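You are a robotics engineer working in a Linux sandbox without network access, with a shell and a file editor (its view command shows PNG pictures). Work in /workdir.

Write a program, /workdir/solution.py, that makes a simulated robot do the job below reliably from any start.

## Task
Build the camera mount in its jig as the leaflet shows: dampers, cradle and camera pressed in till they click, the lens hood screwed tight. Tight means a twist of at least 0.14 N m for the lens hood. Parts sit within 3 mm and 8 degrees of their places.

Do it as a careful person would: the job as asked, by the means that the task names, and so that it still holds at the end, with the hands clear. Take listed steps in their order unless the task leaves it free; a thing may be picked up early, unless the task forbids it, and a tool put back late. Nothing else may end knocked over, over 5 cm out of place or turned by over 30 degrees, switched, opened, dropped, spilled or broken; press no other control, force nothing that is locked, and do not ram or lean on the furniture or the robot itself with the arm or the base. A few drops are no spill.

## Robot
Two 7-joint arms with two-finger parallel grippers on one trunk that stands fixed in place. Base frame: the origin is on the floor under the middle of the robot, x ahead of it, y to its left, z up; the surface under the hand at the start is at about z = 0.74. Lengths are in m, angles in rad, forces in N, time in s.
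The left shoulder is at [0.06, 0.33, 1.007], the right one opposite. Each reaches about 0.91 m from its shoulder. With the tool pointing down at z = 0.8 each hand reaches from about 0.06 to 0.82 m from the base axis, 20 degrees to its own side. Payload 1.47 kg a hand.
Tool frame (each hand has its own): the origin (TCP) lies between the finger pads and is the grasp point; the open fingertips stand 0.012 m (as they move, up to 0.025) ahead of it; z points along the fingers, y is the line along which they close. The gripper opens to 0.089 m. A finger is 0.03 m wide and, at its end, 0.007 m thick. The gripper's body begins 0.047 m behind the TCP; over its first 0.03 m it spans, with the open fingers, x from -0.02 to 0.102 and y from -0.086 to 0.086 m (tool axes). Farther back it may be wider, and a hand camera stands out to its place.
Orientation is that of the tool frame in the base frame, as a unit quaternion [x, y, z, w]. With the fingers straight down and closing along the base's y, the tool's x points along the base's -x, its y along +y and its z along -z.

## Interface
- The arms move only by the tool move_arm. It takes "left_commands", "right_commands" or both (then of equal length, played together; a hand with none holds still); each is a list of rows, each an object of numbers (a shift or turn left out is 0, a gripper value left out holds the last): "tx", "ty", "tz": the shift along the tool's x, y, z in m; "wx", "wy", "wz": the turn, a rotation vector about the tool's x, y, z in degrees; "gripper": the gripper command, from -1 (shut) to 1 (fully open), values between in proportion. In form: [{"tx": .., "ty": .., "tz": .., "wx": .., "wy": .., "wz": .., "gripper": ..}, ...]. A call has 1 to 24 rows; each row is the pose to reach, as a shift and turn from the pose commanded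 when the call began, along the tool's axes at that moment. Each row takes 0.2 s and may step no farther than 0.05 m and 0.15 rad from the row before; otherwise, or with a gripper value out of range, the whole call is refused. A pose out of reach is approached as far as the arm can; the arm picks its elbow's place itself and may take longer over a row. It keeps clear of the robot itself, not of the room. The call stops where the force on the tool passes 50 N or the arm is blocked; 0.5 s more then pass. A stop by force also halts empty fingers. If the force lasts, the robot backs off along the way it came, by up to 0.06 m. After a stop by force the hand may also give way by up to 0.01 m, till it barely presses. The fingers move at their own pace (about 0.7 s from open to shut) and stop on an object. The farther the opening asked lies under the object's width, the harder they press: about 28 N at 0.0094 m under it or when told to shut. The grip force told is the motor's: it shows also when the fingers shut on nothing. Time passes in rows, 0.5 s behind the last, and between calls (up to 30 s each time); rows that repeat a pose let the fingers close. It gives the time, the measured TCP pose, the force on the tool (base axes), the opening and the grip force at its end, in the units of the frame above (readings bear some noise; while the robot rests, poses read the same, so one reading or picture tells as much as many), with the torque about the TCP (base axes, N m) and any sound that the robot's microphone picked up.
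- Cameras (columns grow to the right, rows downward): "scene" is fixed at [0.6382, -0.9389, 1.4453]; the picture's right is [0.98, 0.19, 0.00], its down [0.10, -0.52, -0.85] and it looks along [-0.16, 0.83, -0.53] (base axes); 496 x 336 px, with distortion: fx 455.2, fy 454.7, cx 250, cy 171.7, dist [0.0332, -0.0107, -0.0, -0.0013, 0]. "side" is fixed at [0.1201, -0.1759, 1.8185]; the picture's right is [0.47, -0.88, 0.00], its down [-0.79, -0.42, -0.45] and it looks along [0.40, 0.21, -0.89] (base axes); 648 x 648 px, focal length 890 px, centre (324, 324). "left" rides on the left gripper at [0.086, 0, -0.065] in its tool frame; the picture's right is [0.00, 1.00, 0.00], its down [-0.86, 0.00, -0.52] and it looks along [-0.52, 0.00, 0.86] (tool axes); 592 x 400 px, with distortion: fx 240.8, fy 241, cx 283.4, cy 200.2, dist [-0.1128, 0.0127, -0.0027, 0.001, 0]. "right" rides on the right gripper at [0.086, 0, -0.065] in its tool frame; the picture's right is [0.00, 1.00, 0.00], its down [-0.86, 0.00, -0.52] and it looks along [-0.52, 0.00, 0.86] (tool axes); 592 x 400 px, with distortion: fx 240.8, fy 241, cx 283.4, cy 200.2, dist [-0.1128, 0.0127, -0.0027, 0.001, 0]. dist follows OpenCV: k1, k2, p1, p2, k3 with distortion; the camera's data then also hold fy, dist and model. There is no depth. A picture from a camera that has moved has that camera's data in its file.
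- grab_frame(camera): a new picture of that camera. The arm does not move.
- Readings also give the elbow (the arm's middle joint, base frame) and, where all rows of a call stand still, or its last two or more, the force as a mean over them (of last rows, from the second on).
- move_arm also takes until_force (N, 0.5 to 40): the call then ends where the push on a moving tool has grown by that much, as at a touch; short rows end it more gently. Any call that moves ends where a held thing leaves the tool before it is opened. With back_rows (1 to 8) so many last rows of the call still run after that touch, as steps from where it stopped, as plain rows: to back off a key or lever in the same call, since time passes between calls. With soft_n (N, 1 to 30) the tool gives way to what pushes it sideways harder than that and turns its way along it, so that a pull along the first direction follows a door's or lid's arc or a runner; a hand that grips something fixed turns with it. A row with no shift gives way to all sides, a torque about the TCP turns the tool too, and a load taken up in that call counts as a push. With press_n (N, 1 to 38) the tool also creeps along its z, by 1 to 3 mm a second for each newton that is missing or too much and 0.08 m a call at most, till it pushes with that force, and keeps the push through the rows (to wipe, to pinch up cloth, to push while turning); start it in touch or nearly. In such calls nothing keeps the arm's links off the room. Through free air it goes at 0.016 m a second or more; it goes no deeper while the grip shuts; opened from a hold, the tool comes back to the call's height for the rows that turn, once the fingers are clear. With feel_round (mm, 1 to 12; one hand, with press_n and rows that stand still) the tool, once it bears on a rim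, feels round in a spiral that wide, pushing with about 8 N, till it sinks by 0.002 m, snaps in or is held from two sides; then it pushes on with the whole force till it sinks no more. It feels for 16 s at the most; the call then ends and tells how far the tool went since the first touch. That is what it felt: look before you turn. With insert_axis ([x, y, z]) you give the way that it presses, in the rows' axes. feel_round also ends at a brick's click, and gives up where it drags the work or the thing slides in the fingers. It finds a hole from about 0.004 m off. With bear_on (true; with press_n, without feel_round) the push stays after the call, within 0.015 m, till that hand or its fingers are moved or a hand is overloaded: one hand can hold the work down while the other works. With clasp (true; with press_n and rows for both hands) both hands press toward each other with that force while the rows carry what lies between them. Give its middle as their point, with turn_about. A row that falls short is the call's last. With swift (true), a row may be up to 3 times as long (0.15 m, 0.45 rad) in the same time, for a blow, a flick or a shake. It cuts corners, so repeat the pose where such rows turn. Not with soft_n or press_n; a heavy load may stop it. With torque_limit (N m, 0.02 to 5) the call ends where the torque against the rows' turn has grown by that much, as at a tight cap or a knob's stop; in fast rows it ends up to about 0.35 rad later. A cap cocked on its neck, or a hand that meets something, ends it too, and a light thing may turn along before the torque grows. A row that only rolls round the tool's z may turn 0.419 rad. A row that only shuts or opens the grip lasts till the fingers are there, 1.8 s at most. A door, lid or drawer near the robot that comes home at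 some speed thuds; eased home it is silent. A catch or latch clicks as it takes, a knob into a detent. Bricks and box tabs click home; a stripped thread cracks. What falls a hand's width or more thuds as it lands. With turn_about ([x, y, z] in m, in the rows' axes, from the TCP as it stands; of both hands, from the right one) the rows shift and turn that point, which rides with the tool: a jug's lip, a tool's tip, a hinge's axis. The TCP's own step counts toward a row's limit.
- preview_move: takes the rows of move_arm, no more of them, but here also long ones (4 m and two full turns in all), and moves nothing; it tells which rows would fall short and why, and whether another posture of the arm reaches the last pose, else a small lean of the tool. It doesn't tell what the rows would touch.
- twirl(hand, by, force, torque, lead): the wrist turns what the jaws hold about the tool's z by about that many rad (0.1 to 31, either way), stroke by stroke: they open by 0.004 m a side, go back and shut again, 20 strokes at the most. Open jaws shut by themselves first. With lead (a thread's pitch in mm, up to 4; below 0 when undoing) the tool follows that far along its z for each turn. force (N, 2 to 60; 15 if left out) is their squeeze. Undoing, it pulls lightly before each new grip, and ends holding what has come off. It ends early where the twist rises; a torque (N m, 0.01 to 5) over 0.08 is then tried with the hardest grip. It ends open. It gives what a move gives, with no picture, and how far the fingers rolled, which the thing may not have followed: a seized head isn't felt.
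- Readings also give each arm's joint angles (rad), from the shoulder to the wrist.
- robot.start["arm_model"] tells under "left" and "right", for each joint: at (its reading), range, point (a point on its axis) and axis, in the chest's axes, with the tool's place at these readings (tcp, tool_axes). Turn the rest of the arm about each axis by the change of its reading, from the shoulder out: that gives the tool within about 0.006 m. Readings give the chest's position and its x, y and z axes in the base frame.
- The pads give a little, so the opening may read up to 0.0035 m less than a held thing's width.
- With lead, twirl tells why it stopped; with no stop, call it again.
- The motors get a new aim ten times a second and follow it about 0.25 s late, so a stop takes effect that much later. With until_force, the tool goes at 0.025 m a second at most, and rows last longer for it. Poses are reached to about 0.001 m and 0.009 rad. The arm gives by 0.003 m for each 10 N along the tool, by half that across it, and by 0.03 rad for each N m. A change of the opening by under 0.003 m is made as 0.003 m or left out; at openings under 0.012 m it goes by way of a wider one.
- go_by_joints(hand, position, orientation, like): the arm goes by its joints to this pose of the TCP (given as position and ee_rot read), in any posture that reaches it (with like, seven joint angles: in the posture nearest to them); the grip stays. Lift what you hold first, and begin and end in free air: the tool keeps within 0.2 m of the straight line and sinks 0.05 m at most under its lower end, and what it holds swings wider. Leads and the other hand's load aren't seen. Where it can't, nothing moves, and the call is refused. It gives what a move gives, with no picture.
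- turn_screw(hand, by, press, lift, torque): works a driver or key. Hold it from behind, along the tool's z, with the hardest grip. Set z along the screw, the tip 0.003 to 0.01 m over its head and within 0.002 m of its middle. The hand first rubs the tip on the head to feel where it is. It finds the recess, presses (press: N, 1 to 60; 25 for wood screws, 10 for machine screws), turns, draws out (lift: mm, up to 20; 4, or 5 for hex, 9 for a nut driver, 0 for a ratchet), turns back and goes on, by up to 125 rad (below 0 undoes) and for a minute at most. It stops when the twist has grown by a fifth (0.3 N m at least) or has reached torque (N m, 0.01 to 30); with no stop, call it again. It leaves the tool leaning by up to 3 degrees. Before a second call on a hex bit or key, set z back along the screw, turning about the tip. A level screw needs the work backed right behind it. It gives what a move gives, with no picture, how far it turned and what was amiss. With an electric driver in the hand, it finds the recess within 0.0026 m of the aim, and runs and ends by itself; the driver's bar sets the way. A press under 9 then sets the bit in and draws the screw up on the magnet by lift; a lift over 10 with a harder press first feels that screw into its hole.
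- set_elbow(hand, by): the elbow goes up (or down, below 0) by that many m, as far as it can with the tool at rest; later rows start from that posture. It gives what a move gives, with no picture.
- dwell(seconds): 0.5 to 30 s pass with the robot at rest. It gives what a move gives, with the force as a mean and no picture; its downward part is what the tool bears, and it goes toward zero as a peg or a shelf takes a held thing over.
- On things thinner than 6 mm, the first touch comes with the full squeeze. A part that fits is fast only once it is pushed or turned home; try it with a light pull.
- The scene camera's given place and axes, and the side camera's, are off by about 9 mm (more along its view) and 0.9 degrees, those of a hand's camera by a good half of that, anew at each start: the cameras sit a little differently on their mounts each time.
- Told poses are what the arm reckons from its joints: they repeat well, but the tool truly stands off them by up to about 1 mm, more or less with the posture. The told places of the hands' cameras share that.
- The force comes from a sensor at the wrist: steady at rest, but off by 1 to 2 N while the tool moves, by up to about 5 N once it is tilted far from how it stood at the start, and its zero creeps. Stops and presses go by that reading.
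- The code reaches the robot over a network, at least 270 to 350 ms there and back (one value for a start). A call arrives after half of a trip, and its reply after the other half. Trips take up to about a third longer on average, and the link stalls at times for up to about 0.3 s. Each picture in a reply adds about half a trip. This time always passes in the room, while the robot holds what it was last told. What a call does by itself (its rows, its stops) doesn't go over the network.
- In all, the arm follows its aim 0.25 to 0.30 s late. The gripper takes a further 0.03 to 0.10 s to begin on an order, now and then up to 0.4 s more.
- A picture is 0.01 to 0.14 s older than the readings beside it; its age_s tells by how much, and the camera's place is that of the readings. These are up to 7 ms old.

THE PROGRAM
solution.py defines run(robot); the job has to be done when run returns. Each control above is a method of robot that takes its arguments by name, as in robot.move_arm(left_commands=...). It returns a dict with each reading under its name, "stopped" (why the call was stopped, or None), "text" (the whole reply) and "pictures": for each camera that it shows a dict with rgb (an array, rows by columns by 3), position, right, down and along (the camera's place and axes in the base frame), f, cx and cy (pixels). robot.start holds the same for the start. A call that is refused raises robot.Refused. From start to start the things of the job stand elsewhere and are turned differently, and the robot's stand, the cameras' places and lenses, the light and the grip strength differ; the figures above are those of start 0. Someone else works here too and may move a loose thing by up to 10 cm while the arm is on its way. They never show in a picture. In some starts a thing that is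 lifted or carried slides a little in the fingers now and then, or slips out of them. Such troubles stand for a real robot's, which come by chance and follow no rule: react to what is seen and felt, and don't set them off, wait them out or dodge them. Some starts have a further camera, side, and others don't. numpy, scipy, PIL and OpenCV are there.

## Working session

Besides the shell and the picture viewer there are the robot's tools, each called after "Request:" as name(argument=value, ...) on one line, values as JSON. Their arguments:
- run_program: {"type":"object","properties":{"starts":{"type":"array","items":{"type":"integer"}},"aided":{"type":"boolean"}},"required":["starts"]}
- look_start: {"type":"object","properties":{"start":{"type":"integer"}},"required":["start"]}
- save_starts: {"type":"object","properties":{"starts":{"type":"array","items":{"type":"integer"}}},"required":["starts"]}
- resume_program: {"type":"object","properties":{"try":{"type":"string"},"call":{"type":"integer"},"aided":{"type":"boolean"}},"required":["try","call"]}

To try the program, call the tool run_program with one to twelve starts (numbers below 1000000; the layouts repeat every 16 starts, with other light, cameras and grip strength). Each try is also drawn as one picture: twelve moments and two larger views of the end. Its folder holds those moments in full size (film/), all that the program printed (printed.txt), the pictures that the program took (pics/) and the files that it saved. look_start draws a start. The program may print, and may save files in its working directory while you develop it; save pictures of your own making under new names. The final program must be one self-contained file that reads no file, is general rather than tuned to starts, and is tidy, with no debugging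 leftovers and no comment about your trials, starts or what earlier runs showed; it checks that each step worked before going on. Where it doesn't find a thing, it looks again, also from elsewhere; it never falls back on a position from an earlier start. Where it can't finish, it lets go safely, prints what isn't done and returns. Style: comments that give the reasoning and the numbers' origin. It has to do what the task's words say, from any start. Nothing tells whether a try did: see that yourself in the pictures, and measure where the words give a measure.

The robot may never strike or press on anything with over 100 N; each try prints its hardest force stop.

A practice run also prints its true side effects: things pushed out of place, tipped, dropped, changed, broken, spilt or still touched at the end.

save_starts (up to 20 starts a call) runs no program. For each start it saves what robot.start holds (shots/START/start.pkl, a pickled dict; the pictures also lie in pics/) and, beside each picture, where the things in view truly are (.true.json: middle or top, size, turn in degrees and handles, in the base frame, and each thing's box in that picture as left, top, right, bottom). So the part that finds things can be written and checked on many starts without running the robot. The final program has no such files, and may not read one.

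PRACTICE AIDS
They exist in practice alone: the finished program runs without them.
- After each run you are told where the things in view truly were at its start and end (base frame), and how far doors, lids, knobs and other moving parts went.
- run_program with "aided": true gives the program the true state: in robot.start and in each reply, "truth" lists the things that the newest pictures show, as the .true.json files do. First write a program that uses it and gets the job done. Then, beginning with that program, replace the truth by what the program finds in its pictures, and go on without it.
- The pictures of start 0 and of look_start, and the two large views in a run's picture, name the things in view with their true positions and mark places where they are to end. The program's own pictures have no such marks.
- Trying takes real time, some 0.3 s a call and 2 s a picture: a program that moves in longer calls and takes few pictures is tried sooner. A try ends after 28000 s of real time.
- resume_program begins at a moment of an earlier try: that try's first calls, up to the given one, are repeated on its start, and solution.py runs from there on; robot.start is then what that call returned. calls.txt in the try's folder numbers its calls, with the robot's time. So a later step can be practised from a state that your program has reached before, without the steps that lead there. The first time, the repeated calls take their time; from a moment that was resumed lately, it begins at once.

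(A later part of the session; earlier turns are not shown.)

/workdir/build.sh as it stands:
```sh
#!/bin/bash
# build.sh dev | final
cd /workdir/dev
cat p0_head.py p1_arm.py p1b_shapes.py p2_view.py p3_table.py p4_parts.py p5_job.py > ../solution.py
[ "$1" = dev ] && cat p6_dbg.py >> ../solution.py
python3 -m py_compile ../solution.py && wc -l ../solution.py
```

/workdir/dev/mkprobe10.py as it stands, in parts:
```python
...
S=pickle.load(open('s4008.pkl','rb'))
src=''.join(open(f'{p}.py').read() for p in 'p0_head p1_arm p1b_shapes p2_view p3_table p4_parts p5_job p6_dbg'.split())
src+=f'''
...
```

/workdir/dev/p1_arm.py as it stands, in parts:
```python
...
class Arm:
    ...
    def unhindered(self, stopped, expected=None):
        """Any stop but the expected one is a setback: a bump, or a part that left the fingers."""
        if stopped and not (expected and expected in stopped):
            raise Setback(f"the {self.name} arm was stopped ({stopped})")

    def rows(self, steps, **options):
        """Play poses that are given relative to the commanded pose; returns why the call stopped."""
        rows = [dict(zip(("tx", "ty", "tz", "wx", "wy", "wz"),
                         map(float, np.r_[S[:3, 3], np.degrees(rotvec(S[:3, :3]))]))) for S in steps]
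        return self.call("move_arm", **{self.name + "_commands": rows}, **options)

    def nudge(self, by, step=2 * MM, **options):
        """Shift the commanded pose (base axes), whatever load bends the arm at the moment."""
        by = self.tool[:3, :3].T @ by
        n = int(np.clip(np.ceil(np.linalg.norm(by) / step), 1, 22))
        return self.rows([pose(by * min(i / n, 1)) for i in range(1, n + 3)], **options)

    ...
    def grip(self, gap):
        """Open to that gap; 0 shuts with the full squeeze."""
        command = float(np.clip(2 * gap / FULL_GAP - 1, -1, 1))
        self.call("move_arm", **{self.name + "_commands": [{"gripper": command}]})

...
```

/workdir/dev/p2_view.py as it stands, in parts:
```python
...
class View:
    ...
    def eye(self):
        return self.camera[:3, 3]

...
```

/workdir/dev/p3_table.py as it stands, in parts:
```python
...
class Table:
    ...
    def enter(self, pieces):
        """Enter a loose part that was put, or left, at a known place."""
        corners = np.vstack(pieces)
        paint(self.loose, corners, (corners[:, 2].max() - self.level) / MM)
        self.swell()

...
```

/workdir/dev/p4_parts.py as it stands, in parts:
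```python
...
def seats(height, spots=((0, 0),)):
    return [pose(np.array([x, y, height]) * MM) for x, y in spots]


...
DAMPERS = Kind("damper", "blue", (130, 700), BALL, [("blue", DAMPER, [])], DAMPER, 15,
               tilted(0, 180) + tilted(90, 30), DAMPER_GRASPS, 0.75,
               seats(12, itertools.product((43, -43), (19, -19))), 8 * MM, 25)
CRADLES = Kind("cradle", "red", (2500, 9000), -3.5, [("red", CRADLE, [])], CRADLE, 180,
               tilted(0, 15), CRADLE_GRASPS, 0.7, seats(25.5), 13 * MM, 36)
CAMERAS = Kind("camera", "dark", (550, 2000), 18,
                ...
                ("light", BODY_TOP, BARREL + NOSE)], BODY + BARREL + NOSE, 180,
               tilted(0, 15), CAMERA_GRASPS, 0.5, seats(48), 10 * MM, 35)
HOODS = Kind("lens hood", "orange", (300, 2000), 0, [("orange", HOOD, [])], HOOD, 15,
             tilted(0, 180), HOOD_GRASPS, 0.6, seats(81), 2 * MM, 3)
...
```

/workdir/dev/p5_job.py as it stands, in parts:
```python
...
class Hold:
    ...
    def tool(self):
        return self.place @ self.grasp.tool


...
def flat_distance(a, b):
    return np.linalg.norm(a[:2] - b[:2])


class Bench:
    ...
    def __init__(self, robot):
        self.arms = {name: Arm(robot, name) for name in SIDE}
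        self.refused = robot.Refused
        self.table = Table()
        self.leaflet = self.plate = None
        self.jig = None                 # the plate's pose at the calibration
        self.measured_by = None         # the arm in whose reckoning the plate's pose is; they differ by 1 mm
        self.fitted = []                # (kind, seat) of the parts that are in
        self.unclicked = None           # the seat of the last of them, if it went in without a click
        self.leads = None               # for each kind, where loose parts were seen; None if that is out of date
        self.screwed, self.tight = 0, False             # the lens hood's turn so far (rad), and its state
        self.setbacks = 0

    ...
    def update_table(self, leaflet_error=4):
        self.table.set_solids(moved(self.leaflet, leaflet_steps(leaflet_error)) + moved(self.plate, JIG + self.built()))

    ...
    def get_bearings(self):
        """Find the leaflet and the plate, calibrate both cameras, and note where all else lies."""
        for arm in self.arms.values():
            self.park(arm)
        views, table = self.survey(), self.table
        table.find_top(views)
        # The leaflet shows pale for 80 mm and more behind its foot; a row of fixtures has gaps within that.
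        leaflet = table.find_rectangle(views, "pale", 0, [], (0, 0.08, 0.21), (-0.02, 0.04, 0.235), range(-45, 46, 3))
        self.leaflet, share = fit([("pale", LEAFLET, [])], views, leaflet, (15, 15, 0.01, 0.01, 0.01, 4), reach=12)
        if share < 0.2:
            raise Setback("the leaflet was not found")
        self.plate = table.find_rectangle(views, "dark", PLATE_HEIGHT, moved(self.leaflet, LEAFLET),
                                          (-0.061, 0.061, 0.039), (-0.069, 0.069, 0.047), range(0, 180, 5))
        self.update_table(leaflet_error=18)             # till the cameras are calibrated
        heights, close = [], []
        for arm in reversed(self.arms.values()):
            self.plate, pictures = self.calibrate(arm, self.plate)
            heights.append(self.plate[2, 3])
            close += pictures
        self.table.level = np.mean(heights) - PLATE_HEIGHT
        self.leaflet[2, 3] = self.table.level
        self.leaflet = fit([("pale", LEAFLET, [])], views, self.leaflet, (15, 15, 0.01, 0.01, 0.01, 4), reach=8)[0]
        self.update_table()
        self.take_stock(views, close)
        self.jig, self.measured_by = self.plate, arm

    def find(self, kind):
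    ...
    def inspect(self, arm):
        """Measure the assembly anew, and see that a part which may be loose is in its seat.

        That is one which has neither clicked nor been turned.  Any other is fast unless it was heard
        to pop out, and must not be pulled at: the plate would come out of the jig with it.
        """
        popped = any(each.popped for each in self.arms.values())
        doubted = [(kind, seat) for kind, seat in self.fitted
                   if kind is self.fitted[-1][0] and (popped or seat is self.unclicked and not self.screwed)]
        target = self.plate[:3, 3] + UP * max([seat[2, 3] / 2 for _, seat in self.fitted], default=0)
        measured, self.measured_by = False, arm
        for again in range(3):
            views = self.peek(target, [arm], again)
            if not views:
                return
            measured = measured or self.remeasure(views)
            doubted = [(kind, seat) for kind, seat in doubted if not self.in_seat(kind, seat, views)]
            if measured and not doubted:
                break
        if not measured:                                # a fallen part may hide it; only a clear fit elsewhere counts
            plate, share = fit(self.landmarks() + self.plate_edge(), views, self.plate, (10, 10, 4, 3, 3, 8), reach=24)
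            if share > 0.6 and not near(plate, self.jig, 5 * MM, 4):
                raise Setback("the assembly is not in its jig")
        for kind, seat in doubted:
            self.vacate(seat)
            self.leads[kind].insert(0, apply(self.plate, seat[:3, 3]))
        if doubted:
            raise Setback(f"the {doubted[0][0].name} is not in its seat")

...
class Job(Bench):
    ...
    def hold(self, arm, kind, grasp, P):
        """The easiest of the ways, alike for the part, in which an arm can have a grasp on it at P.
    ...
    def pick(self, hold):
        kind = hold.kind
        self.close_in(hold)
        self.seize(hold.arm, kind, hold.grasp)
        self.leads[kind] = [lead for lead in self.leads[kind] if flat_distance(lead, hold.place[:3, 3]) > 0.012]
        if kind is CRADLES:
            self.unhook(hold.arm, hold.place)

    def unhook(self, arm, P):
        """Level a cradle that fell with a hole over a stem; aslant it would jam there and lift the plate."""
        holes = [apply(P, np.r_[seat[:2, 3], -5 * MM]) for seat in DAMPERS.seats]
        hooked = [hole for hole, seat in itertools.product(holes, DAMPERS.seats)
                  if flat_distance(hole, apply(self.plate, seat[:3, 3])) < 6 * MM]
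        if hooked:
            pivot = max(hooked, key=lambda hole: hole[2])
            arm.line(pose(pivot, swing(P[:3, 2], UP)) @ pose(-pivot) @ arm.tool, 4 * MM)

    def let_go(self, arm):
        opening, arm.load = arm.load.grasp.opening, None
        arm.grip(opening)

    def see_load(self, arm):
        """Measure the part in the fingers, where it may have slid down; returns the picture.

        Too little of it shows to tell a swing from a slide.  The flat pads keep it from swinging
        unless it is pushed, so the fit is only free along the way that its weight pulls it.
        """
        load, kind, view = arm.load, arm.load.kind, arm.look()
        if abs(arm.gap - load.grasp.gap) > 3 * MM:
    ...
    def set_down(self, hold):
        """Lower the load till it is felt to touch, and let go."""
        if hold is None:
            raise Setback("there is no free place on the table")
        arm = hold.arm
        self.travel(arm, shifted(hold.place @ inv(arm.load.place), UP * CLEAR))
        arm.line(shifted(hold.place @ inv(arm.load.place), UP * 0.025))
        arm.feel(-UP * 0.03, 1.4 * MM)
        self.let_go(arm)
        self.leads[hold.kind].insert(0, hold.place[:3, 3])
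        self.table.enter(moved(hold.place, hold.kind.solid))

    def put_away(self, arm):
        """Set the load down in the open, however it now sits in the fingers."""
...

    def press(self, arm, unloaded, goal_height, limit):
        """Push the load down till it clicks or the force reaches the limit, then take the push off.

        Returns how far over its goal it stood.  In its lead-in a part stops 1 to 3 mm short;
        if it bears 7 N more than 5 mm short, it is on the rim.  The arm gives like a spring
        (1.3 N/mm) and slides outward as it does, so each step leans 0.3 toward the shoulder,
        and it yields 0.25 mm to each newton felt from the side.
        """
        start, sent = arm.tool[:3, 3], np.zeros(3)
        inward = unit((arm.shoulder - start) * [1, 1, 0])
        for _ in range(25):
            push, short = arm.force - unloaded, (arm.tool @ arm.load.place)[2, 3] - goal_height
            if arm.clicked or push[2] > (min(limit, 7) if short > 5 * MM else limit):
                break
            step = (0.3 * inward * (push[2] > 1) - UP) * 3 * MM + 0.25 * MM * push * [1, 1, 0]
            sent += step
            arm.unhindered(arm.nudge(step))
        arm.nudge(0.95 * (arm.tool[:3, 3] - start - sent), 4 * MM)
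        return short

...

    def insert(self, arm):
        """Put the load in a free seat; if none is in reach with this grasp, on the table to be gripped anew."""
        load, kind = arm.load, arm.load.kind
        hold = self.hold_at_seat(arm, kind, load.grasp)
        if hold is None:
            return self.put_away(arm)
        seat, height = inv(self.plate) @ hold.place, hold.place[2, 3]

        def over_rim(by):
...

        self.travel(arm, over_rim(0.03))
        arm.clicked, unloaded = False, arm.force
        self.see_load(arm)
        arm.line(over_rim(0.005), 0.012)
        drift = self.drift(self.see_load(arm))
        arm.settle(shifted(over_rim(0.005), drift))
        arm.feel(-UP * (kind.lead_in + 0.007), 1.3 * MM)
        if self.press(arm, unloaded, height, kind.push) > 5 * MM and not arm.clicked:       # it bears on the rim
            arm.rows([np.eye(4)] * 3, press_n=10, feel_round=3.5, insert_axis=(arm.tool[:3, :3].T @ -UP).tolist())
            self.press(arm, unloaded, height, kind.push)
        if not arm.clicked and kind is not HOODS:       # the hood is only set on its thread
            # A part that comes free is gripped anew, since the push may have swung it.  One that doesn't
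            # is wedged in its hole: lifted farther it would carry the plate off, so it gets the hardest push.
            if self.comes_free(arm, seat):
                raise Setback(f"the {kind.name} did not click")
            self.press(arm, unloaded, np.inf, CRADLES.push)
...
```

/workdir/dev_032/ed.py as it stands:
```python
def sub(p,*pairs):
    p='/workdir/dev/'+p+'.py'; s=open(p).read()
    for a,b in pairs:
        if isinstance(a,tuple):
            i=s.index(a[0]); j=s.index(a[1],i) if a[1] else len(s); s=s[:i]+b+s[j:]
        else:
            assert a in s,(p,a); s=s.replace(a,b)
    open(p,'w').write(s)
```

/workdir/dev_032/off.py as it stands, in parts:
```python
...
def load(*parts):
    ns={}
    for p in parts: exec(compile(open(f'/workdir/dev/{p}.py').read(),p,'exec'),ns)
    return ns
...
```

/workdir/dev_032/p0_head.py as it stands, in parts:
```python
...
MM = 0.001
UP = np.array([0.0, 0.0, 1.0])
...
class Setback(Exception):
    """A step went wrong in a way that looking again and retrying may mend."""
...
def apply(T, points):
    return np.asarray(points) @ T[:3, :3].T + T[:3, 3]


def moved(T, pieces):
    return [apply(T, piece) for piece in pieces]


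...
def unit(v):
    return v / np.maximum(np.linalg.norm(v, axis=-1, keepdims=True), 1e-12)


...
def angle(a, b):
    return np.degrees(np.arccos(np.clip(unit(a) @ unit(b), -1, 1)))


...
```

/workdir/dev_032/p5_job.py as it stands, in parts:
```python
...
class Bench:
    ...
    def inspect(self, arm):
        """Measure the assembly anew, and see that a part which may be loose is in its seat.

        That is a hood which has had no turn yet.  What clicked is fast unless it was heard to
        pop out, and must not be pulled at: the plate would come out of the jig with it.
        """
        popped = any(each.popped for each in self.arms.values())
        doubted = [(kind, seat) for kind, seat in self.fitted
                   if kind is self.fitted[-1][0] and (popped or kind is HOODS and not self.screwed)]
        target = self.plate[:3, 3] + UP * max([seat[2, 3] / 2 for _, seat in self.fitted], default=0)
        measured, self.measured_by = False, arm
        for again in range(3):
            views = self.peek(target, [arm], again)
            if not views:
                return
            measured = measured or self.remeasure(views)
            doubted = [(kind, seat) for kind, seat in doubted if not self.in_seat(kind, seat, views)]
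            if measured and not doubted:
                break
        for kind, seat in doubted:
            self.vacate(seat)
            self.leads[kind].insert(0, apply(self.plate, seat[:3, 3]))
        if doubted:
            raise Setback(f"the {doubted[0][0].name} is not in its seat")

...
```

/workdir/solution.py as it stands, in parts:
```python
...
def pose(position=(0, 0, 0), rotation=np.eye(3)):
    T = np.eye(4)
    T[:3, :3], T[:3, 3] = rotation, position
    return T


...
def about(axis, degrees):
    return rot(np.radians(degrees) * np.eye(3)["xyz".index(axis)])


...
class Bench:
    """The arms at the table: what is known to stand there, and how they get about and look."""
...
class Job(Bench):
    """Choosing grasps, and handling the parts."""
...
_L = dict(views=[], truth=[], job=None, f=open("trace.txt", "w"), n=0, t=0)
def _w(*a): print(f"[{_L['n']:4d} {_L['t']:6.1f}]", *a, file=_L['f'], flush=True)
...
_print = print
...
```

```bash
cd /workdir && cat dev/ed.py && cat > tmp/e50.py <<'E'
import sys; sys.path.insert(0,'/workdir/dev')
from ed import sub
sub('p5_job',
 ('''        self.unclicked = None           # the seat of the last of them, if it went in without a click\n''',''),
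 ('''        That is one which has neither clicked nor been turned.  Any other is fast unless it was heard
        to pop out, and must not be pulled at: the plate would come out of the jig with it.
''','''        That is a hood which has had no turn yet.  What clicked is fast unless it was heard to
        pop out, and must not be pulled at: the plate would come out of the jig with it.
'''),
 ('(popped or seat is self.unclicked and not self.screwed)','(popped or kind is HOODS and not self.screwed)'),
 ('''        if kind is CRADLES:
            self.unhook(hold.arm, hold.place)

    def unhook(self, arm, P):
        """Level a cradle that fell with a hole over a stem; aslant it would jam there and lift the plate."""
        holes = [apply(P, np.r_[seat[:2, 3], -5 * MM]) for seat in DAMPERS.seats]
        hooked = [hole for hole, seat in itertools.product(holes, DAMPERS.seats)
                  if flat_distance(hole, apply(self.plate, seat[:3, 3])) < 6 * MM]
        if hooked:
            pivot = max(hooked, key=lambda hole: hole[2])
''','''        self.unhook(hold.arm, hold.place)

    def unhook(self, arm, P):
        """Level a load whose stem or hole is caught at a damper's seat; aslant it would jam and lift the plate."""
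        catches = {DAMPERS: [-UP * 15 * MM], CRADLES: [np.r_[seat[:2, 3], -5 * MM] for seat in DAMPERS.seats]}
        caught = [apply(P, catch) for catch, seat in itertools.product(catches.get(arm.load.kind, []), DAMPERS.seats)
                  if flat_distance(apply(P, catch), apply(self.plate, seat[:3, 3])) < 6 * MM]
        if caught and angle(P[:3, 2], UP) < 45:
            pivot = max(caught, key=lambda point: point[2])
'''),
 ('''        arm.grip(opening)

    def see_load''','''        arm.grip(opening)

    def leave(self, hold):
        """Let go of a part that is to be picked up again."""
        self.let_go(hold.arm)
        self.leads[hold.kind].insert(0, hold.place[:3, 3])
        self.table.enter(moved(hold.place, hold.kind.solid))

    def see_load'''),
 ('''        self.let_go(arm)
        self.leads[hold.kind].insert(0, hold.place[:3, 3])
        self.table.enter(moved(hold.place, hold.kind.solid))

    def put_away''','''        self.leave(hold)

    def put_away'''),
 (('    def press(self','    def insert(self'),'''    def press(self, arm, unloaded, goal_height):
        """Push the load down till it clicks or the force reaches its limit, then take the push off.

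        Tells whether it got past the rim.  In its lead-in a part stops 1 to 3 mm short; if it
        bears 7 N more than 5 mm short, it is on the rim.  The arm gives like a spring
        (1.3 N/mm) and slides outward as it does, so each step leans 0.3 toward the shoulder,
        and it yields 0.25 mm to each newton felt from the side.
        """
        start, sent, limit = arm.tool[:3, 3], np.zeros(3), arm.load.kind.push
        inward = unit((arm.shoulder - start) * [1, 1, 0])
        for _ in range(25):
            push, entered = arm.force - unloaded, (arm.tool @ arm.load.place)[2, 3] < goal_height + 5 * MM
            if arm.clicked or push[2] > (limit if entered else min(limit, 7)):
                break
            step = (0.3 * inward * (push[2] > 1) - UP) * 3 * MM + 0.25 * MM * push * [1, 1, 0]
            sent += step
            stopped = arm.nudge(step)
            if stopped and (entered or arm.clicked):    # a stop takes the push off by itself
                return True
            arm.unhindered(stopped)
        arm.nudge(0.95 * (arm.tool[:3, 3] - start - sent), 4 * MM)
        return entered or arm.clicked

'''),
 (('        if self.press(arm, unloaded, height, kind.push) > 5','        self.update_table()\n        self.inspect(arm)\n\n    def mount'),'''        if not self.press(arm, unloaded, height):
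            arm.rows([np.eye(4)] * 3, press_n=10, feel_round=3.5, insert_axis=(arm.tool[:3, :3].T @ -UP).tolist())
            if not self.press(arm, unloaded, height):
                raise Setback(f"the {kind.name} stays on the rim")
        if not arm.clicked and kind is not HOODS:       # the hood is only set on its thread
            self.leave(hold)                            # it may be wedged aslant, so it isn't lifted unseen
            raise Setback(f"the {kind.name} did not click")
        self.let_go(arm)
        self.fitted.append((kind, hold.seat))
'''),
)
sub('p4_parts',('seats(25.5), 13 * MM, 36)','seats(25.5), 13 * MM, 32)'),('seats(48), 10 * MM, 35)','seats(48), 10 * MM, 32)'))
E
python3 tmp/e50.py && grep -n "def press" -A62 dev/p5_job.py
```

```text
def sub(p,*pairs):
    p='/workdir/dev/'+p+'.py'; s=open(p).read()
    for a,b in pairs:
        if isinstance(a,tuple):
            i=s.index(a[0]); j=s.index(a[1],i) if a[1] else len(s); s=s[:i]+b+s[j:]
        else:
            assert a in s,(p,a); s=s.replace(a,b)
    open(p,'w').write(s)
592:    def press(self, arm, unloaded, goal_height):
593-        """Push the load down till it clicks or the force reaches its limit, then take the push off.
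594-
595-        Tells whether it got past the rim.  In its lead-in a part stops 1 to 3 mm short; if it
596-        bears 7 N more than 5 mm short, it is on the rim.  The arm gives like a spring
597-        (1.3 N/mm) and slides outward as it does, so each step leans 0.3 toward the shoulder,
598-        and it yields 0.25 mm to each newton felt from the side.
599-        """
600-        start, sent, limit = arm.tool[:3, 3], np.zeros(3), arm.load.kind.push
601-        inward = unit((arm.shoulder - start) * [1, 1, 0])
602-        for _ in range(25):
603-            push, entered = arm.force - unloaded, (arm.tool @ arm.load.place)[2, 3] < goal_height + 5 * MM
604-            if arm.clicked or push[2] > (limit if entered else min(limit, 7)):
605-                break
606-            step = (0.3 * inward * (push[2] > 1) - UP) * 3 * MM + 0.25 * MM * push * [1, 1, 0]
607-            sent += step
608-            stopped = arm.nudge(step)
609-            if stopped and (entered or arm.clicked):    # a stop takes the push off by itself
610-                return True
611-            arm.unhindered(stopped)
612-        arm.nudge(0.95 * (arm.tool[:3, 3] - start - sent), 4 * MM)
613-        return entered or arm.clicked
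614-
615-    def insert(self, arm):
616-        """Put the load in a free seat; if none is in reach with this grasp, on the table to be gripped anew."""
617-        load, kind = arm.load, arm.load.kind
618-        hold = self.hold_at_seat(arm, kind, load.grasp)
619-        if hold is None:
620-            return self.put_away(arm)
621-        seat, height = inv(self.plate) @ hold.place, hold.place[2, 3]
622-
623-        def over_rim(by):
624-            return shifted(self.plate @ seat @ inv(load.place), UP * (kind.lead_in + by))
625-
626-        self.travel(arm, over_rim(0.03))
627-        arm.clicked, unloaded = False, arm.force
628-        self.see_load(arm)
629-        arm.line(over_rim(0.005), 0.012)
630-        drift = self.drift(self.see_load(arm))
631-        arm.settle(shifted(over_rim(0.005), drift))
632-        arm.feel(-UP * (kind.lead_in + 0.007), 1.3 * MM)
633-        if not self.press(arm, unloaded, height):
634-            arm.rows([np.eye(4)] * 3, press_n=10, feel_round=3.5, insert_axis=(arm.tool[:3, :3].T @ -UP).tolist())
635-            if not self.press(arm, unloaded, height):
636-                raise Setback(f"the {kind.name} stays on the rim")
637-        if not arm.clicked and kind is not HOODS:       # the hood is only set on its thread
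638-            self.leave(hold)                            # it may be wedged aslant, so it isn't lifted unseen
639-            raise Setback(f"the {kind.name} did not click")
640-        self.let_go(arm)
641-        self.fitted.append((kind, hold.seat))
642-        self.update_table()
643-        self.inspect(arm)
644-
645-    def mount(self, kind):
646-        """Fit one part; one that can't be fitted from where it lies is first set down in the open."""
647-        P = self.find(kind)
648-        endings = {(arm, grasp): self.hold_at_seat(arm, kind, grasp)
649-                   for arm in self.arms.values() for grasp in kind.grasps if grasp.use == "fit"}
650-        pick = self.plan(kind, P, endings)
651-        if pick:
652-            fitter = self.arms[OTHER[pick.arm.name]] if pick.grasp.use == "pass" else pick.arm
653-            if fitter is not self.measured_by:
654-                self.inspect(fitter)
```

```bash
cd /workdir && cat > dev/probe12.py <<'E'

_P=dict(n={},mode=None)
_ins,_press,_drift=Job.insert,Job.press,Bench.drift
def _i(s,arm):
    n=len(s.fitted); k=_P['n'][n]=_P['n'].get(n,0)+1
    kind=arm.load.kind; push=kind.push
    _P['mode']=None if k>1 else {0:'aslant',1:'weak',2:'aim',3:'aslant',4:'weak',5:'aslant'}.get(n)
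    if _P['mode'] in ('aslant','weak'): kind.push=5 if _P['mode']=='weak' else 7
    if _P['mode']=='aslant':
        _P['true']=arm.load.place.copy()
    _w('MODE',n,k,_P['mode'])
    try: return _ins(s,arm)
    finally:
        kind.push=push
        _print(n,k,_P['mode'],'plate',[(t['centre'],t['tilt']) for t in _L['truth'] or [] if t['name']=='hanger plate']) if k>1 else None
def _d(s,view):
    r=_drift(s,view)
    arm=view.arm
    if _P['mode']=='aslant':
        # believed swung about the closing axis, round the part's lower end
        low=apply(arm.load.place,[0,0,-0.020 if arm.load.kind is DAMPERS else -0.026])
        arm.load.place=pose(low,about('y',(13 if arm.load.kind is DAMPERS else 5)*(1 if len(s.fitted)%2 else -1)))@pose(-low)@arm.load.place
    a=np.random.default_rng(int(_L['t']*10)).uniform(0,6.28)
    return r+(np.array([np.cos(a),np.sin(a),0])*0.006 if _P['mode']=='aim' else 0)
Job.insert,Bench.drift=_i,_d
E
./build.sh dev && cat dev/probe12.py >> solution.py && sed -i 's/if _L\[.s.\] > 5: return/if _L["s"] > 12: return/' solution.py && python3 -m py_compile solution.py
```

```text
1829 ../solution.py
```

Request:
run_program(starts=[4000,4004,4008,4013], aided=true)

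```text
start 4000: the program ran to its end; ended at 1424 s after 755 calls; force stops 0; side effects: none; picture: runs/044_start4000/film.png
truly, at the start (base frame, m): rubber damper middle [0.655, 0.236, 0.76], turned 63.0 degrees; rubber damper middle [0.431, 0.067, 0.76], turned 152.0 degrees; rubber damper middle [0.742, 0.134, 0.76], turned 13.0 degrees; rubber damper middle [0.529, 0.206, 0.76], turned 10.0 degrees; camera cradle middle [0.561, -0.196, 0.747], turned -64.0 degrees; mapping camera middle [0.672, -0.07, 0.766], turned 32.0 degrees; lens hood middle [0.463, 0.139, 0.749], turned -135.0 degrees; cradle rest middle [0.55, -0.1, 0.747], turned -90.0 degrees; hanger plate middle [0.58, 0.09, 0.764], turned -90.0 degrees; damper holder middle [0.565, 0.295, 0.747], turned -90.0 degrees
truly, at the end (base frame, m): rubber damper middle [0.598, 0.048, 0.778], turned 38.0 degrees; rubber damper middle [0.561, 0.133, 0.778], turned -165.0 degrees; rubber damper middle [0.561, 0.047, 0.778], turned -180.0 degrees; rubber damper middle [0.599, 0.133, 0.778], turned 26.0 degrees; camera cradle middle [0.58, 0.09, 0.792], turned 90.0 degrees; mapping camera middle [0.693, 0.055, 0.76], turned 77.0 degrees; lens hood middle [0.463, 0.139, 0.749], turned -135.0 degrees
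[70] Setback: the damper did not click
0 2 None plate [([0.58, 0.09, 0.764], 0)]
[136] Setback: the damper did not click
1 2 None plate [([0.58, 0.09, 0.764], 0)]
[215] Setback: the damper stays on the rim
2 2 None plate [([0.58, 0.09, 0.764], 0)]
[289] Setback: the damper did not click
3 2 None plate [([0.58, 0.09, 0.764], 0)]
[361] Setback: the cradle did not click
4 2 None plate [([0.58, 0.09, 0.764], 0)]
[433] Setback: the right arm was stopped (stopped in row 8 (right hand): the held thi
[461] Setback: no loose camera was where it had been seen
[488] Setback: no loose camera was where it had been seen
[512] Setback: no loose camera was where it had been seen
[536] Setback: no loose camera was where it had been seen
[561] Setback: no loose camera was where it had been seen
[586] Setback: no loose camera was where it had been seen
[755] Not done: 1 x camera not fitted; 1 x lens hood not fitted; the lens ho
[755] sim 1424 s, cpu 182 s, 240 views

start 4004: the program ran to its end; ended at 1106 s after 563 calls; force stops 0; side effects: none; picture: runs/044_start4004/film.png
truly, at the start (base frame, m): rubber damper middle [0.743, 0.3, 0.76], turned 115.0 degrees; rubber damper middle [0.44, 0.162, 0.76], turned 83.0 degrees; rubber damper middle [0.759, 0.397, 0.76], turned -15.0 degrees; rubber damper middle [0.524, 0.126, 0.76], turned -16.0 degrees; camera cradle middle [0.655, -0.262, 0.747], turned 99.0 degrees; mapping camera middle [0.801, -0.187, 0.766], turned 159.0 degrees; lens hood middle [0.728, 0.083, 0.749], turned 7.0 degrees; damper holder middle [0.615, 0.295, 0.747], turned -90.0 degrees; hanger plate middle [0.63, 0.09, 0.764], turned -90.0 degrees
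truly, at the end (base frame, m): rubber damper middle [0.648, 0.047, 0.778], turned 96.0 degrees; rubber damper middle [0.61, 0.047, 0.778], turned 71.0 degrees; rubber damper middle [0.612, 0.133, 0.778], turned -11.0 degrees; rubber damper middle [0.65, 0.133, 0.778], turned -22.0 degrees; camera cradle middle [0.63, 0.09, 0.792], turned -91.0 degrees; mapping camera middle [0.63, 0.09, 0.814], turned -91.0 degrees; lens hood middle [0.63, 0.09, 0.844], turned -41.0 degrees
[69] Setback: the damper did not click
0 2 None plate [([0.63, 0.09, 0.764], 0)]
[137] Setback: the damper did not click
1 2 None plate [([0.63, 0.09, 0.764], 0)]
[216] Setback: the damper stays on the rim
2 2 None plate [([0.63, 0.09, 0.764], 0)]
[294] Setback: the damper did not click
3 2 None plate [([0.63, 0.09, 0.764], 0)]
[365] Setback: the cradle did not click
4 2 None plate [([0.63, 0.09, 0.764], 0)]
[453] Setback: the camera did not click
5 2 None plate [([0.63, 0.09, 0.764], 0)]
[563] The camera mount is built.
[563] sim 1106 s, cpu 51 s, 134 views

start 4008: the program ran to its end; ended at 1244 s after 650 calls; force stops 0; side effects: none; picture: runs/044_start4008/film.png
truly, at the start (base frame, m): rubber damper middle [0.736, -0.131, 0.76], turned 73.0 degrees; rubber damper middle [0.73, -0.195, 0.76], turned -127.0 degrees; rubber damper middle [0.725, -0.085, 0.76], turned 39.0 degrees; rubber damper middle [0.749, -0.026, 0.76], turned 48.0 degrees; camera cradle middle [0.45, -0.124, 0.747], turned -151.0 degrees; mapping camera middle [0.702, -0.36, 0.766], turned 149.0 degrees; lens hood middle [0.494, 0.102, 0.749], turned -147.0 degrees; damper holder middle [0.615, 0.095, 0.747], turned -90.0 degrees; hanger plate middle [0.63, -0.11, 0.764], turned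 -90.0 degrees; cradle rest middle [0.6, -0.3, 0.747], turned -90.0 degrees
truly, at the end (base frame, m): rubber damper middle [0.633, -0.152, 0.781], turned 39.0 degrees; rubber damper middle [0.603, -0.063, 0.787], turned -166.0 degrees; rubber damper middle [0.595, -0.149, 0.784], turned -1.0 degrees; rubber damper middle [0.641, -0.067, 0.785], turned 19.0 degrees; camera cradle middle [0.45, -0.124, 0.747], turned -151.0 degrees; mapping camera middle [0.702, -0.36, 0.766], turned 149.0 degrees; lens hood middle [0.494, 0.102, 0.749], turned -147.0 degrees
[78] Setback: the damper did not click
0 2 None plate [([0.63, -0.11, 0.764], 0)]
[148] Setback: the damper did not click
1 2 None plate [([0.63, -0.11, 0.764], 0)]
[253] Setback: the damper did not click
3 2 None plate [([0.622, -0.103, 0.77], 6)]
[294] Setback: the damper did not click
[317] Setback: the assembly is not in its jig
[341] Setback: the assembly is not in its jig
[365] Setback: the assembly is not in its jig
[388] Setback: the assembly is not in its jig
[409] Setback: the assembly is not in its jig
[429] Setback: the assembly is not in its jig
[453] Setback: the assembly is not in its jig
[473] Setback: the assembly is not in its jig
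[650] Not done: 1 x damper not fitted; 1 x cradle not fitted; 1 x camera not
[650] sim 1244 s, cpu 100 s, 202 views

start 4013: the program ran to its end; ended at 1404 s after 724 calls; force stops 0; side effects: none; picture: runs/044_start4013/film.png
truly, at the start (base frame, m): rubber damper middle [0.69, 0.198, 0.76], turned -4.0 degrees; rubber damper middle [0.737, 0.011, 0.76], turned 64.0 degrees; rubber damper middle [0.674, 0.357, 0.76], turned -33.0 degrees; rubber damper middle [0.756, 0.139, 0.76], turned -135.0 degrees; camera cradle middle [0.496, 0.088, 0.747], turned -172.0 degrees; mapping camera middle [0.752, -0.062, 0.766], turned -106.0 degrees; lens hood middle [0.519, -0.031, 0.749], turned -127.0 degrees; cradle rest middle [0.6, -0.15, 0.747], turned -90.0 degrees; hanger plate middle [0.63, 0.04, 0.764], turned -90.0 degrees; damper holder middle [0.615, 0.245, 0.747], turned -90.0 degrees
truly, at the end (base frame, m): rubber damper middle [0.649, 0.083, 0.778], turned 4.0 degrees; rubber damper middle [0.611, -0.003, 0.778], turned 78.0 degrees; rubber damper middle [0.649, -0.003, 0.778], turned -40.0 degrees; rubber damper middle [0.611, 0.083, 0.778], turned -167.0 degrees; camera cradle middle [0.63, 0.04, 0.792], turned 90.0 degrees; mapping camera middle [0.748, -0.031, 0.76], turned -103.0 degrees; lens hood middle [0.519, -0.031, 0.749], turned -127.0 degrees
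[70] Setback: the damper did not click
0 2 None plate [([0.63, 0.039, 0.764], 0)]
[145] Setback: the damper did not click
1 2 None plate [([0.63, 0.04, 0.764], 0)]
[251] Setback: the damper did not click
3 2 None plate [([0.63, 0.04, 0.764], 0)]
[326] Setback: the cradle did not click
4 2 None plate [([0.63, 0.04, 0.764], 0)]
[393] Setback: the right arm was stopped (stopped in row 5 (right hand): the held thi
[422] Setback: no loose camera was where it had been seen
[448] Setback: no loose camera was where it had been seen
[473] Setback: no loose camera was where it had been seen
[498] Setback: no loose camera was where it had been seen
[522] Setback: no loose camera was where it had been seen
[547] Setback: no loose camera was where it had been seen
[571] Setback: no loose camera was where it had been seen
[724] Not done: 1 x camera not fitted; 1 x lens hood not fitted; the lens ho
[724] sim 1404 s, cpu 194 s, 232 views
```

```bash
cd /workdir && cat dev/rv.py; cat tr.sh; grep -n "PICK.*camera\|>>>\|STOCK\|FOUND camera\|INSERT\|MODE" runs/044_start4000/trace.txt | sed -n '/PICK.*camera/,$p' | cut -c1-260 | head -16; echo;  grep -n "PICK.*camera\|>>>\|STOCK\|FOUND camera\|INSERT\|MODE" runs/044_start4013/trace.txt | sed -n '/PICK.*camera/,$p' | cut -c1-260 | head -12
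```

```text
# replay views of a run
from off import *
import sys
ALL=('p0_head','p1_arm','p1b_shapes','p2_view','p3_table','p4_parts','p5_job')
ns=load(*ALL); globals().update(ns)
np.set_printoptions(suppress=True,precision=2,linewidth=200)
def views(run,which=None):
    d=pickle.load(open(f'/workdir/runs/{run}/log.pkl','rb')); arms={h:FakeArm(h) for h in('left','right')}; V={}
    for e in d['log']: arms[e['cam']].mount=e['mount']
    first=set()
    for i,e in enumerate(d['log']):
        if which is not None and i not in which and e['cam'] in first: continue
        first.add(e['cam'])
        a=arms[e['cam']]; a.tool=e['tool']; a.gap=e['gap']; p=dict(e['pic']); p['rgb']=cv2.imdecode(p['rgb'],1)
        v=View(p,a,a.tool); v.tag=e['tag']; v.truth=e['truth']; v.raw=p['rgb']; v.plate=e['plate']; v.load=e['load']; V[i]=v
    return d,V
KN={k.name:k for k in KINDS}
def job_of(run,d,V):
    n=int(run.split('start')[1]); r=FakeRobot(n%16); r.Refused=KeyError; j=Job(r)
    j.plate=j.jig=d['plate']; j.leaflet=d['leaflet']; j.table.level=d['level']; j.update_table()
    for v in V.values(): j.arms[v.arm.name].mount=v.arm.mount
    return j
def hpic(t,c,n=50,k=5):
    i,j=cell_of(c); w=t.heights[i-n:i+n,j-n:j+n][::-1,::-1]
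    im=cv2.applyColorMap(np.clip(w*4.5,0,255).astype(np.uint8),cv2.COLORMAP_JET)[...,::-1].copy(); im[w==0]=255
    return cv2.resize(im,None,fx=k,fy=k,interpolation=cv2.INTER_NEAREST)
#!/bin/bash
# tr.sh RUN FROM TO [all]
awk -v a=$2 -v b=$3 '{n=substr($0,2,4)+0} n>=a&&n<=b' runs/$1/trace.txt | { if [ "$4" = all ]; then cat; else grep -v '   \. '; fi; } | sed 's/<mount//; s/<insert//; s/look_from<//; s/STOP stopped in row/STOP/; s/^\[ *\([0-9]*\) *[0-9.]*\]/\1/; s/  */ /g; s/\[ /[/g' | cut -c1-${W:-175}
564:[ 423  730.3] PICK right camera grasp 0 fit cost 6.1 roll 9 lean 0
575:[ 431  745.6] MODE 5 1 aslant
576:[ 431  745.6] INSERT
579:[ 433  749.7] >>> Setback: the right arm was stopped (stopped in row 8 (right hand): the held thing left the tool; the commanded pose is now the measured one) 
603:[ 456  786.8] STOCK level 741.3 {'damper': [], 'cradle': [], 'camera': [[581.0, 90.0, 761.0]], 'lens hood': [[462.0, 139.0, 753.0]]}
609:[ 461  803.5] >>> Setback: no loose camera was where it had been seen 
630:[ 481  844.6] STOCK level 741.3 {'damper': [], 'cradle': [], 'camera': [[581.0, 90.0, 761.0]], 'lens hood': [[462.0, 138.0, 753.0]]}
638:[ 488  863.5] >>> Setback: no loose camera was where it had been seen 
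658:[ 507  897.9] STOCK level 741.3 {'damper': [], 'cradle': [], 'camera': [[581.0, 90.0, 761.0]], 'lens hood': [[462.0, 138.0, 754.0]]}
664:[ 512  911.6] >>> Setback: no loose camera was where it had been seen 
683:[ 530  946.4] STOCK level 741.3 {'damper': [], 'cradle': [], 'camera': [[581.0, 90.0, 761.0]], 'lens hood': [[462.0, 139.0, 752.0]]}
690:[ 536  962.8] >>> Setback: no loose camera was where it had been seen 
710:[ 555  998.8] STOCK level 741.3 {'damper': [], 'cradle': [], 'camera': [[581.0, 90.0, 761.0]], 'lens hood': [[463.0, 138.0, 753.0]]}
717:[ 561 1015.9] >>> Setback: no loose camera was where it had been seen 
738:[ 581 1052.1] STOCK level 741.3 {'damper': [], 'cradle': [], 'camera': [[581.0, 90.0, 761.0]], 'lens hood': [[462.0, 138.0, 753.0]]}
744:[ 586 1066.6] >>> Setback: no loose camera was where it had been seen 

509:[ 383  674.3] PICK right camera grasp 14 fit cost 13.3 roll -37 lean 20
520:[ 391  690.5] MODE 5 1 aslant
521:[ 391  690.5] INSERT
524:[ 393  694.0] >>> Setback: the right arm was stopped (stopped in row 5 (right hand): the held thing left the tool; the commanded pose is now the measured one) 
548:[ 416  732.3] STOCK level 740.6 {'damper': [], 'cradle': [], 'camera': [[631.0, 40.0, 761.0]], 'lens hood': [[519.0, -30.0, 757.0]]}
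555:[ 422  748.4] >>> Setback: no loose camera was where it had been seen 
576:[ 442  788.3] STOCK level 740.6 {'damper': [], 'cradle': [], 'camera': [[631.0, 40.0, 761.0]], 'lens hood': [[519.0, -30.0, 757.0]]}
583:[ 448  803.6] >>> Setback: no loose camera was where it had been seen 
603:[ 467  845.2] STOCK level 740.6 {'damper': [], 'cradle': [], 'camera': [[631.0, 40.0, 761.0]], 'lens hood': [[519.0, -30.0, 756.0]]}
610:[ 473  861.7] >>> Setback: no loose camera was where it had been seen 
631:[ 493  900.8] STOCK level 740.6 {'damper': [], 'cradle': [], 'camera': [[631.0, 40.0, 761.0]], 'lens hood': [[519.0, -30.0, 757.0]]}
637:[ 498  915.3] >>> Setback: no loose camera was where it had been seen 
```

View /workdir/runs/044_start4000/film.png

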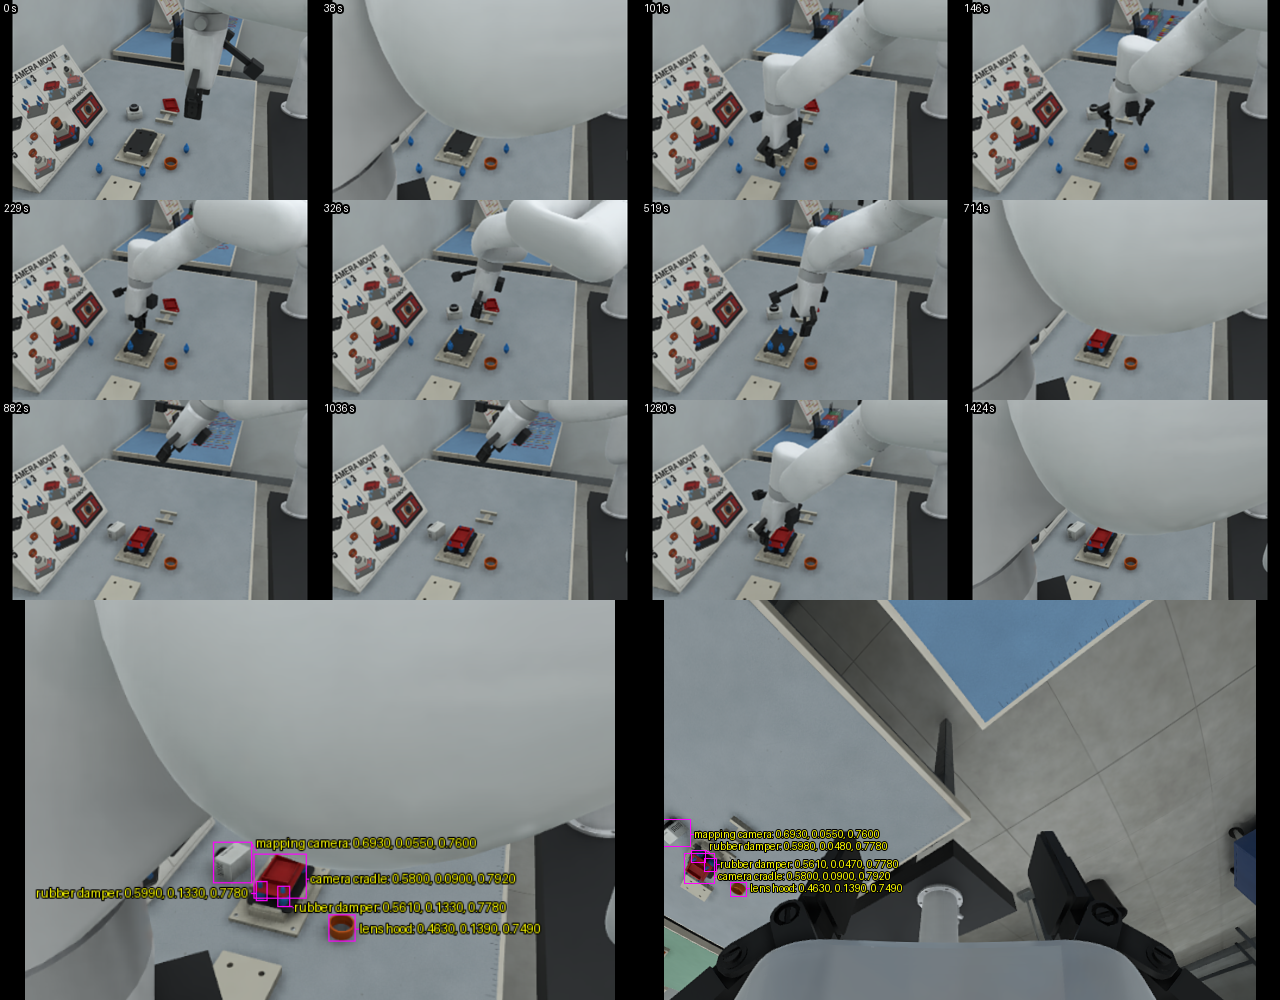

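```bash
cd /workdir && cat dev/p3_table.py
```

```text
# ---------------------------------------------------------------- the table

# The table is charted as far as the hands reach, and 0.2 m beyond for the leaflet.
CELL = 2 * MM
GRID = np.stack(np.meshgrid(np.arange(0.27, 1.13, CELL), np.arange(-0.56, 0.56, CELL), indexing="ij"), -1)


def cell_of(points):
    index = np.round((np.asarray(points)[..., :2] - GRID[0, 0]) / CELL).astype(int)
    return np.clip(index, 0, np.array(GRID.shape[:2]) - 1)


def paint(chart, piece, value):
    return cv2.fillConvexPoly(chart, cv2.convexHull(cell_of(piece)[:, ::-1].astype(np.int32)), value)


def charts(views, images, unseen, height, cells=GRID):
    """One image of each view laid on a level plane, masked where that view shows nothing of use."""
    points, layers = np.dstack([cells, np.full(cells.shape[:2], height)]), []
    for view, image, blind in zip(views, images, unseen):
        pixels = view.project(points)
        layers.append(np.ma.array(view.sample(image, pixels, 0),
                                  mask=~view.inside(pixels) | view.sample(view.hand | blind, pixels, 0)))
    return np.ma.stack(layers)


class Table:
    """How high things stand over the table, and what room that leaves a hand."""

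    MARGINS = (2, 4, 6, 9, 12)          # mm

    def __init__(self):
        self.level = 0.74               # the nominal height, till the plate is measured
        self.top = np.ones(GRID.shape[:2], bool)                # where the table is
        self.loose = np.zeros(GRID.shape[:2], np.float32)       # heights in mm, from pictures
        self.set_solids([])

    def chart(self, views, name, height, hiding=()):
        """The mean of a map over the views, laid on the plane at that height over the table."""
        return charts(views, [view.maps[name] for view in views], [view.mask(hiding, 4) for view in views],
                      self.level + height).mean(0)

    def find_top(self, views):
        """The table top is what the largest stretch of its colour spans."""
        bare = ndimage.binary_opening((self.chart(views, "pale", 0) < 0.5).filled(False), iterations=3)
        labels, count = ndimage.label(bare)
        if not count:
            raise Setback("the table was not found")
        largest = labels == 1 + np.bincount(labels.ravel())[1:].argmax()
        self.top = ndimage.binary_erosion(paint(np.zeros_like(self.loose), GRID[largest], 1))

    def find_rectangle(self, views, name, height, hiding, inner, outer, yaws):
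        """The pose at which a map is highest within `inner` against the rest of `outer`.

        Both rectangles are given as (from x, to x, half y).  A true match stands out by 0.5 or more.
        """
        image = np.clip(self.chart(views, name, height, hiding).filled(0), 0, 1) * self.top
        n = int(np.hypot(np.abs(outer[:2]).max(), outer[2]) / CELL)
        offsets, found, best = np.moveaxis(np.mgrid[-n:n + 1, -n:n + 1], 0, -1) * CELL, None, 0.35
        for yaw in yaws:
            x, y = np.moveaxis(offsets @ about("z", yaw)[:2, :2], -1, 0)
            core, whole = ((x > a) & (x < b) & (np.abs(y) < half) for a, b, half in (inner, outer))
            rim = whole & ~core
            match = cv2.filter2D(image, -1, core / core.sum() - rim / rim.sum(), borderType=cv2.BORDER_CONSTANT)
            if match.max() > best:
                spot = GRID.reshape(-1, 2)[match.argmax()]
                found, best = pose(np.r_[spot, self.level + height], about("z", yaw)), match.max()
        if found is None:
            raise Setback("the leaflet or the plate was not found")
        return found

    def set_solids(self, pieces):
        """Enter the things whose shape and place are known."""
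        self.solid = np.zeros_like(self.loose)
        for piece in sorted(pieces, key=lambda piece: piece[:, 2].max()):
            paint(self.solid, piece, (piece[:, 2].max() - self.level) / MM)
        self.swell()

    def swell(self):
        self.heights = np.maximum(self.loose, self.solid)
        swollen = [cv2.dilate(self.heights, disc(margin * MM / CELL + 0.5)) for margin in self.MARGINS]
        self.swollen = [np.where(h > 0, self.level + (h + margin) * MM, 0) for h, margin in zip(swollen, self.MARGINS)]

    def note(self, views, known, centre=None, without=()):
        """Carve the loose things' heights from views: a spot is taken if all see a thing there that may be so tall.

        One view can only clear a spot, and where the `known` solids hide it from all, it stays
        as it was.  `without` is the part to be picked; what it stands on ends under it.
        """
        window = np.s_[:, :] if centre is None else tuple(np.s_[max(i - 90, 0):i + 90] for i in cell_of(centre))
        unseen = [view.mask(known, 3) for view in views]
        images = [np.where(view.mask(without, 4), 99, view.tallest(self.level)) for view in views]
        old, new = self.loose[window], 0
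        for height in (3, 13, 18, 26, 33, 40, 46, 52):  # just under the things' tops, and in between
            tall = charts(views, images, unseen, self.level + height * MM, GRID[window])
            taken = ((tall.min(0) >= height) & (tall.min(0) < 99)).filled(True)
            witnesses = (tall < 99).filled(False).sum(0)
            new = np.where(taken & ((witnesses > 1) | (old > height)), height + 1, new)
        self.loose[window] = ndimage.grey_opening(new, size=(2, 2))
        if without:
            corners = np.vstack(without)
            under = cv2.dilate(paint(np.zeros_like(self.loose), corners, 1), disc(1)) > 0
            self.loose[under] = np.minimum(self.loose[under], max(0, (corners[:, 2].min() - self.level) // MM))
        self.swell()

    def enter(self, pieces):
        """Enter a loose part that was put, or left, at a known place."""
        corners = np.vstack(pieces)
        paint(self.loose, corners, (corners[:, 2].max() - self.level) / MM)
        self.swell()

    def room(self, points):
        """The margin in mm (12 at most) that points keep from all things; 0 if under 2, or if they touch the table."""
        if points[:, 2].min() < self.level + 1.2 * MM:
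            return 0
        index, room = tuple(cell_of(points).T), 0
        for margin, tops in zip(self.MARGINS, self.swollen):
            if (points[:, 2] < tops[index]).any():
                break
            room = margin
        return room

    def clearance(self):
        """For each cell, how far off the nearest thing or edge is."""
        return ndimage.distance_transform_edt(self.top & (self.heights == 0)) * CELL

    def bulky_things(self):
        """The middles of the loose things that are over 30 mm tall and, unlike a damper, as broad."""
        labels, count = ndimage.label(ndimage.binary_opening(self.loose > 30, disc(0.014 / CELL)))
        return [np.r_[GRID[labels == i + 1].mean(0), self.level + 0.02] for i in range(count)]
```

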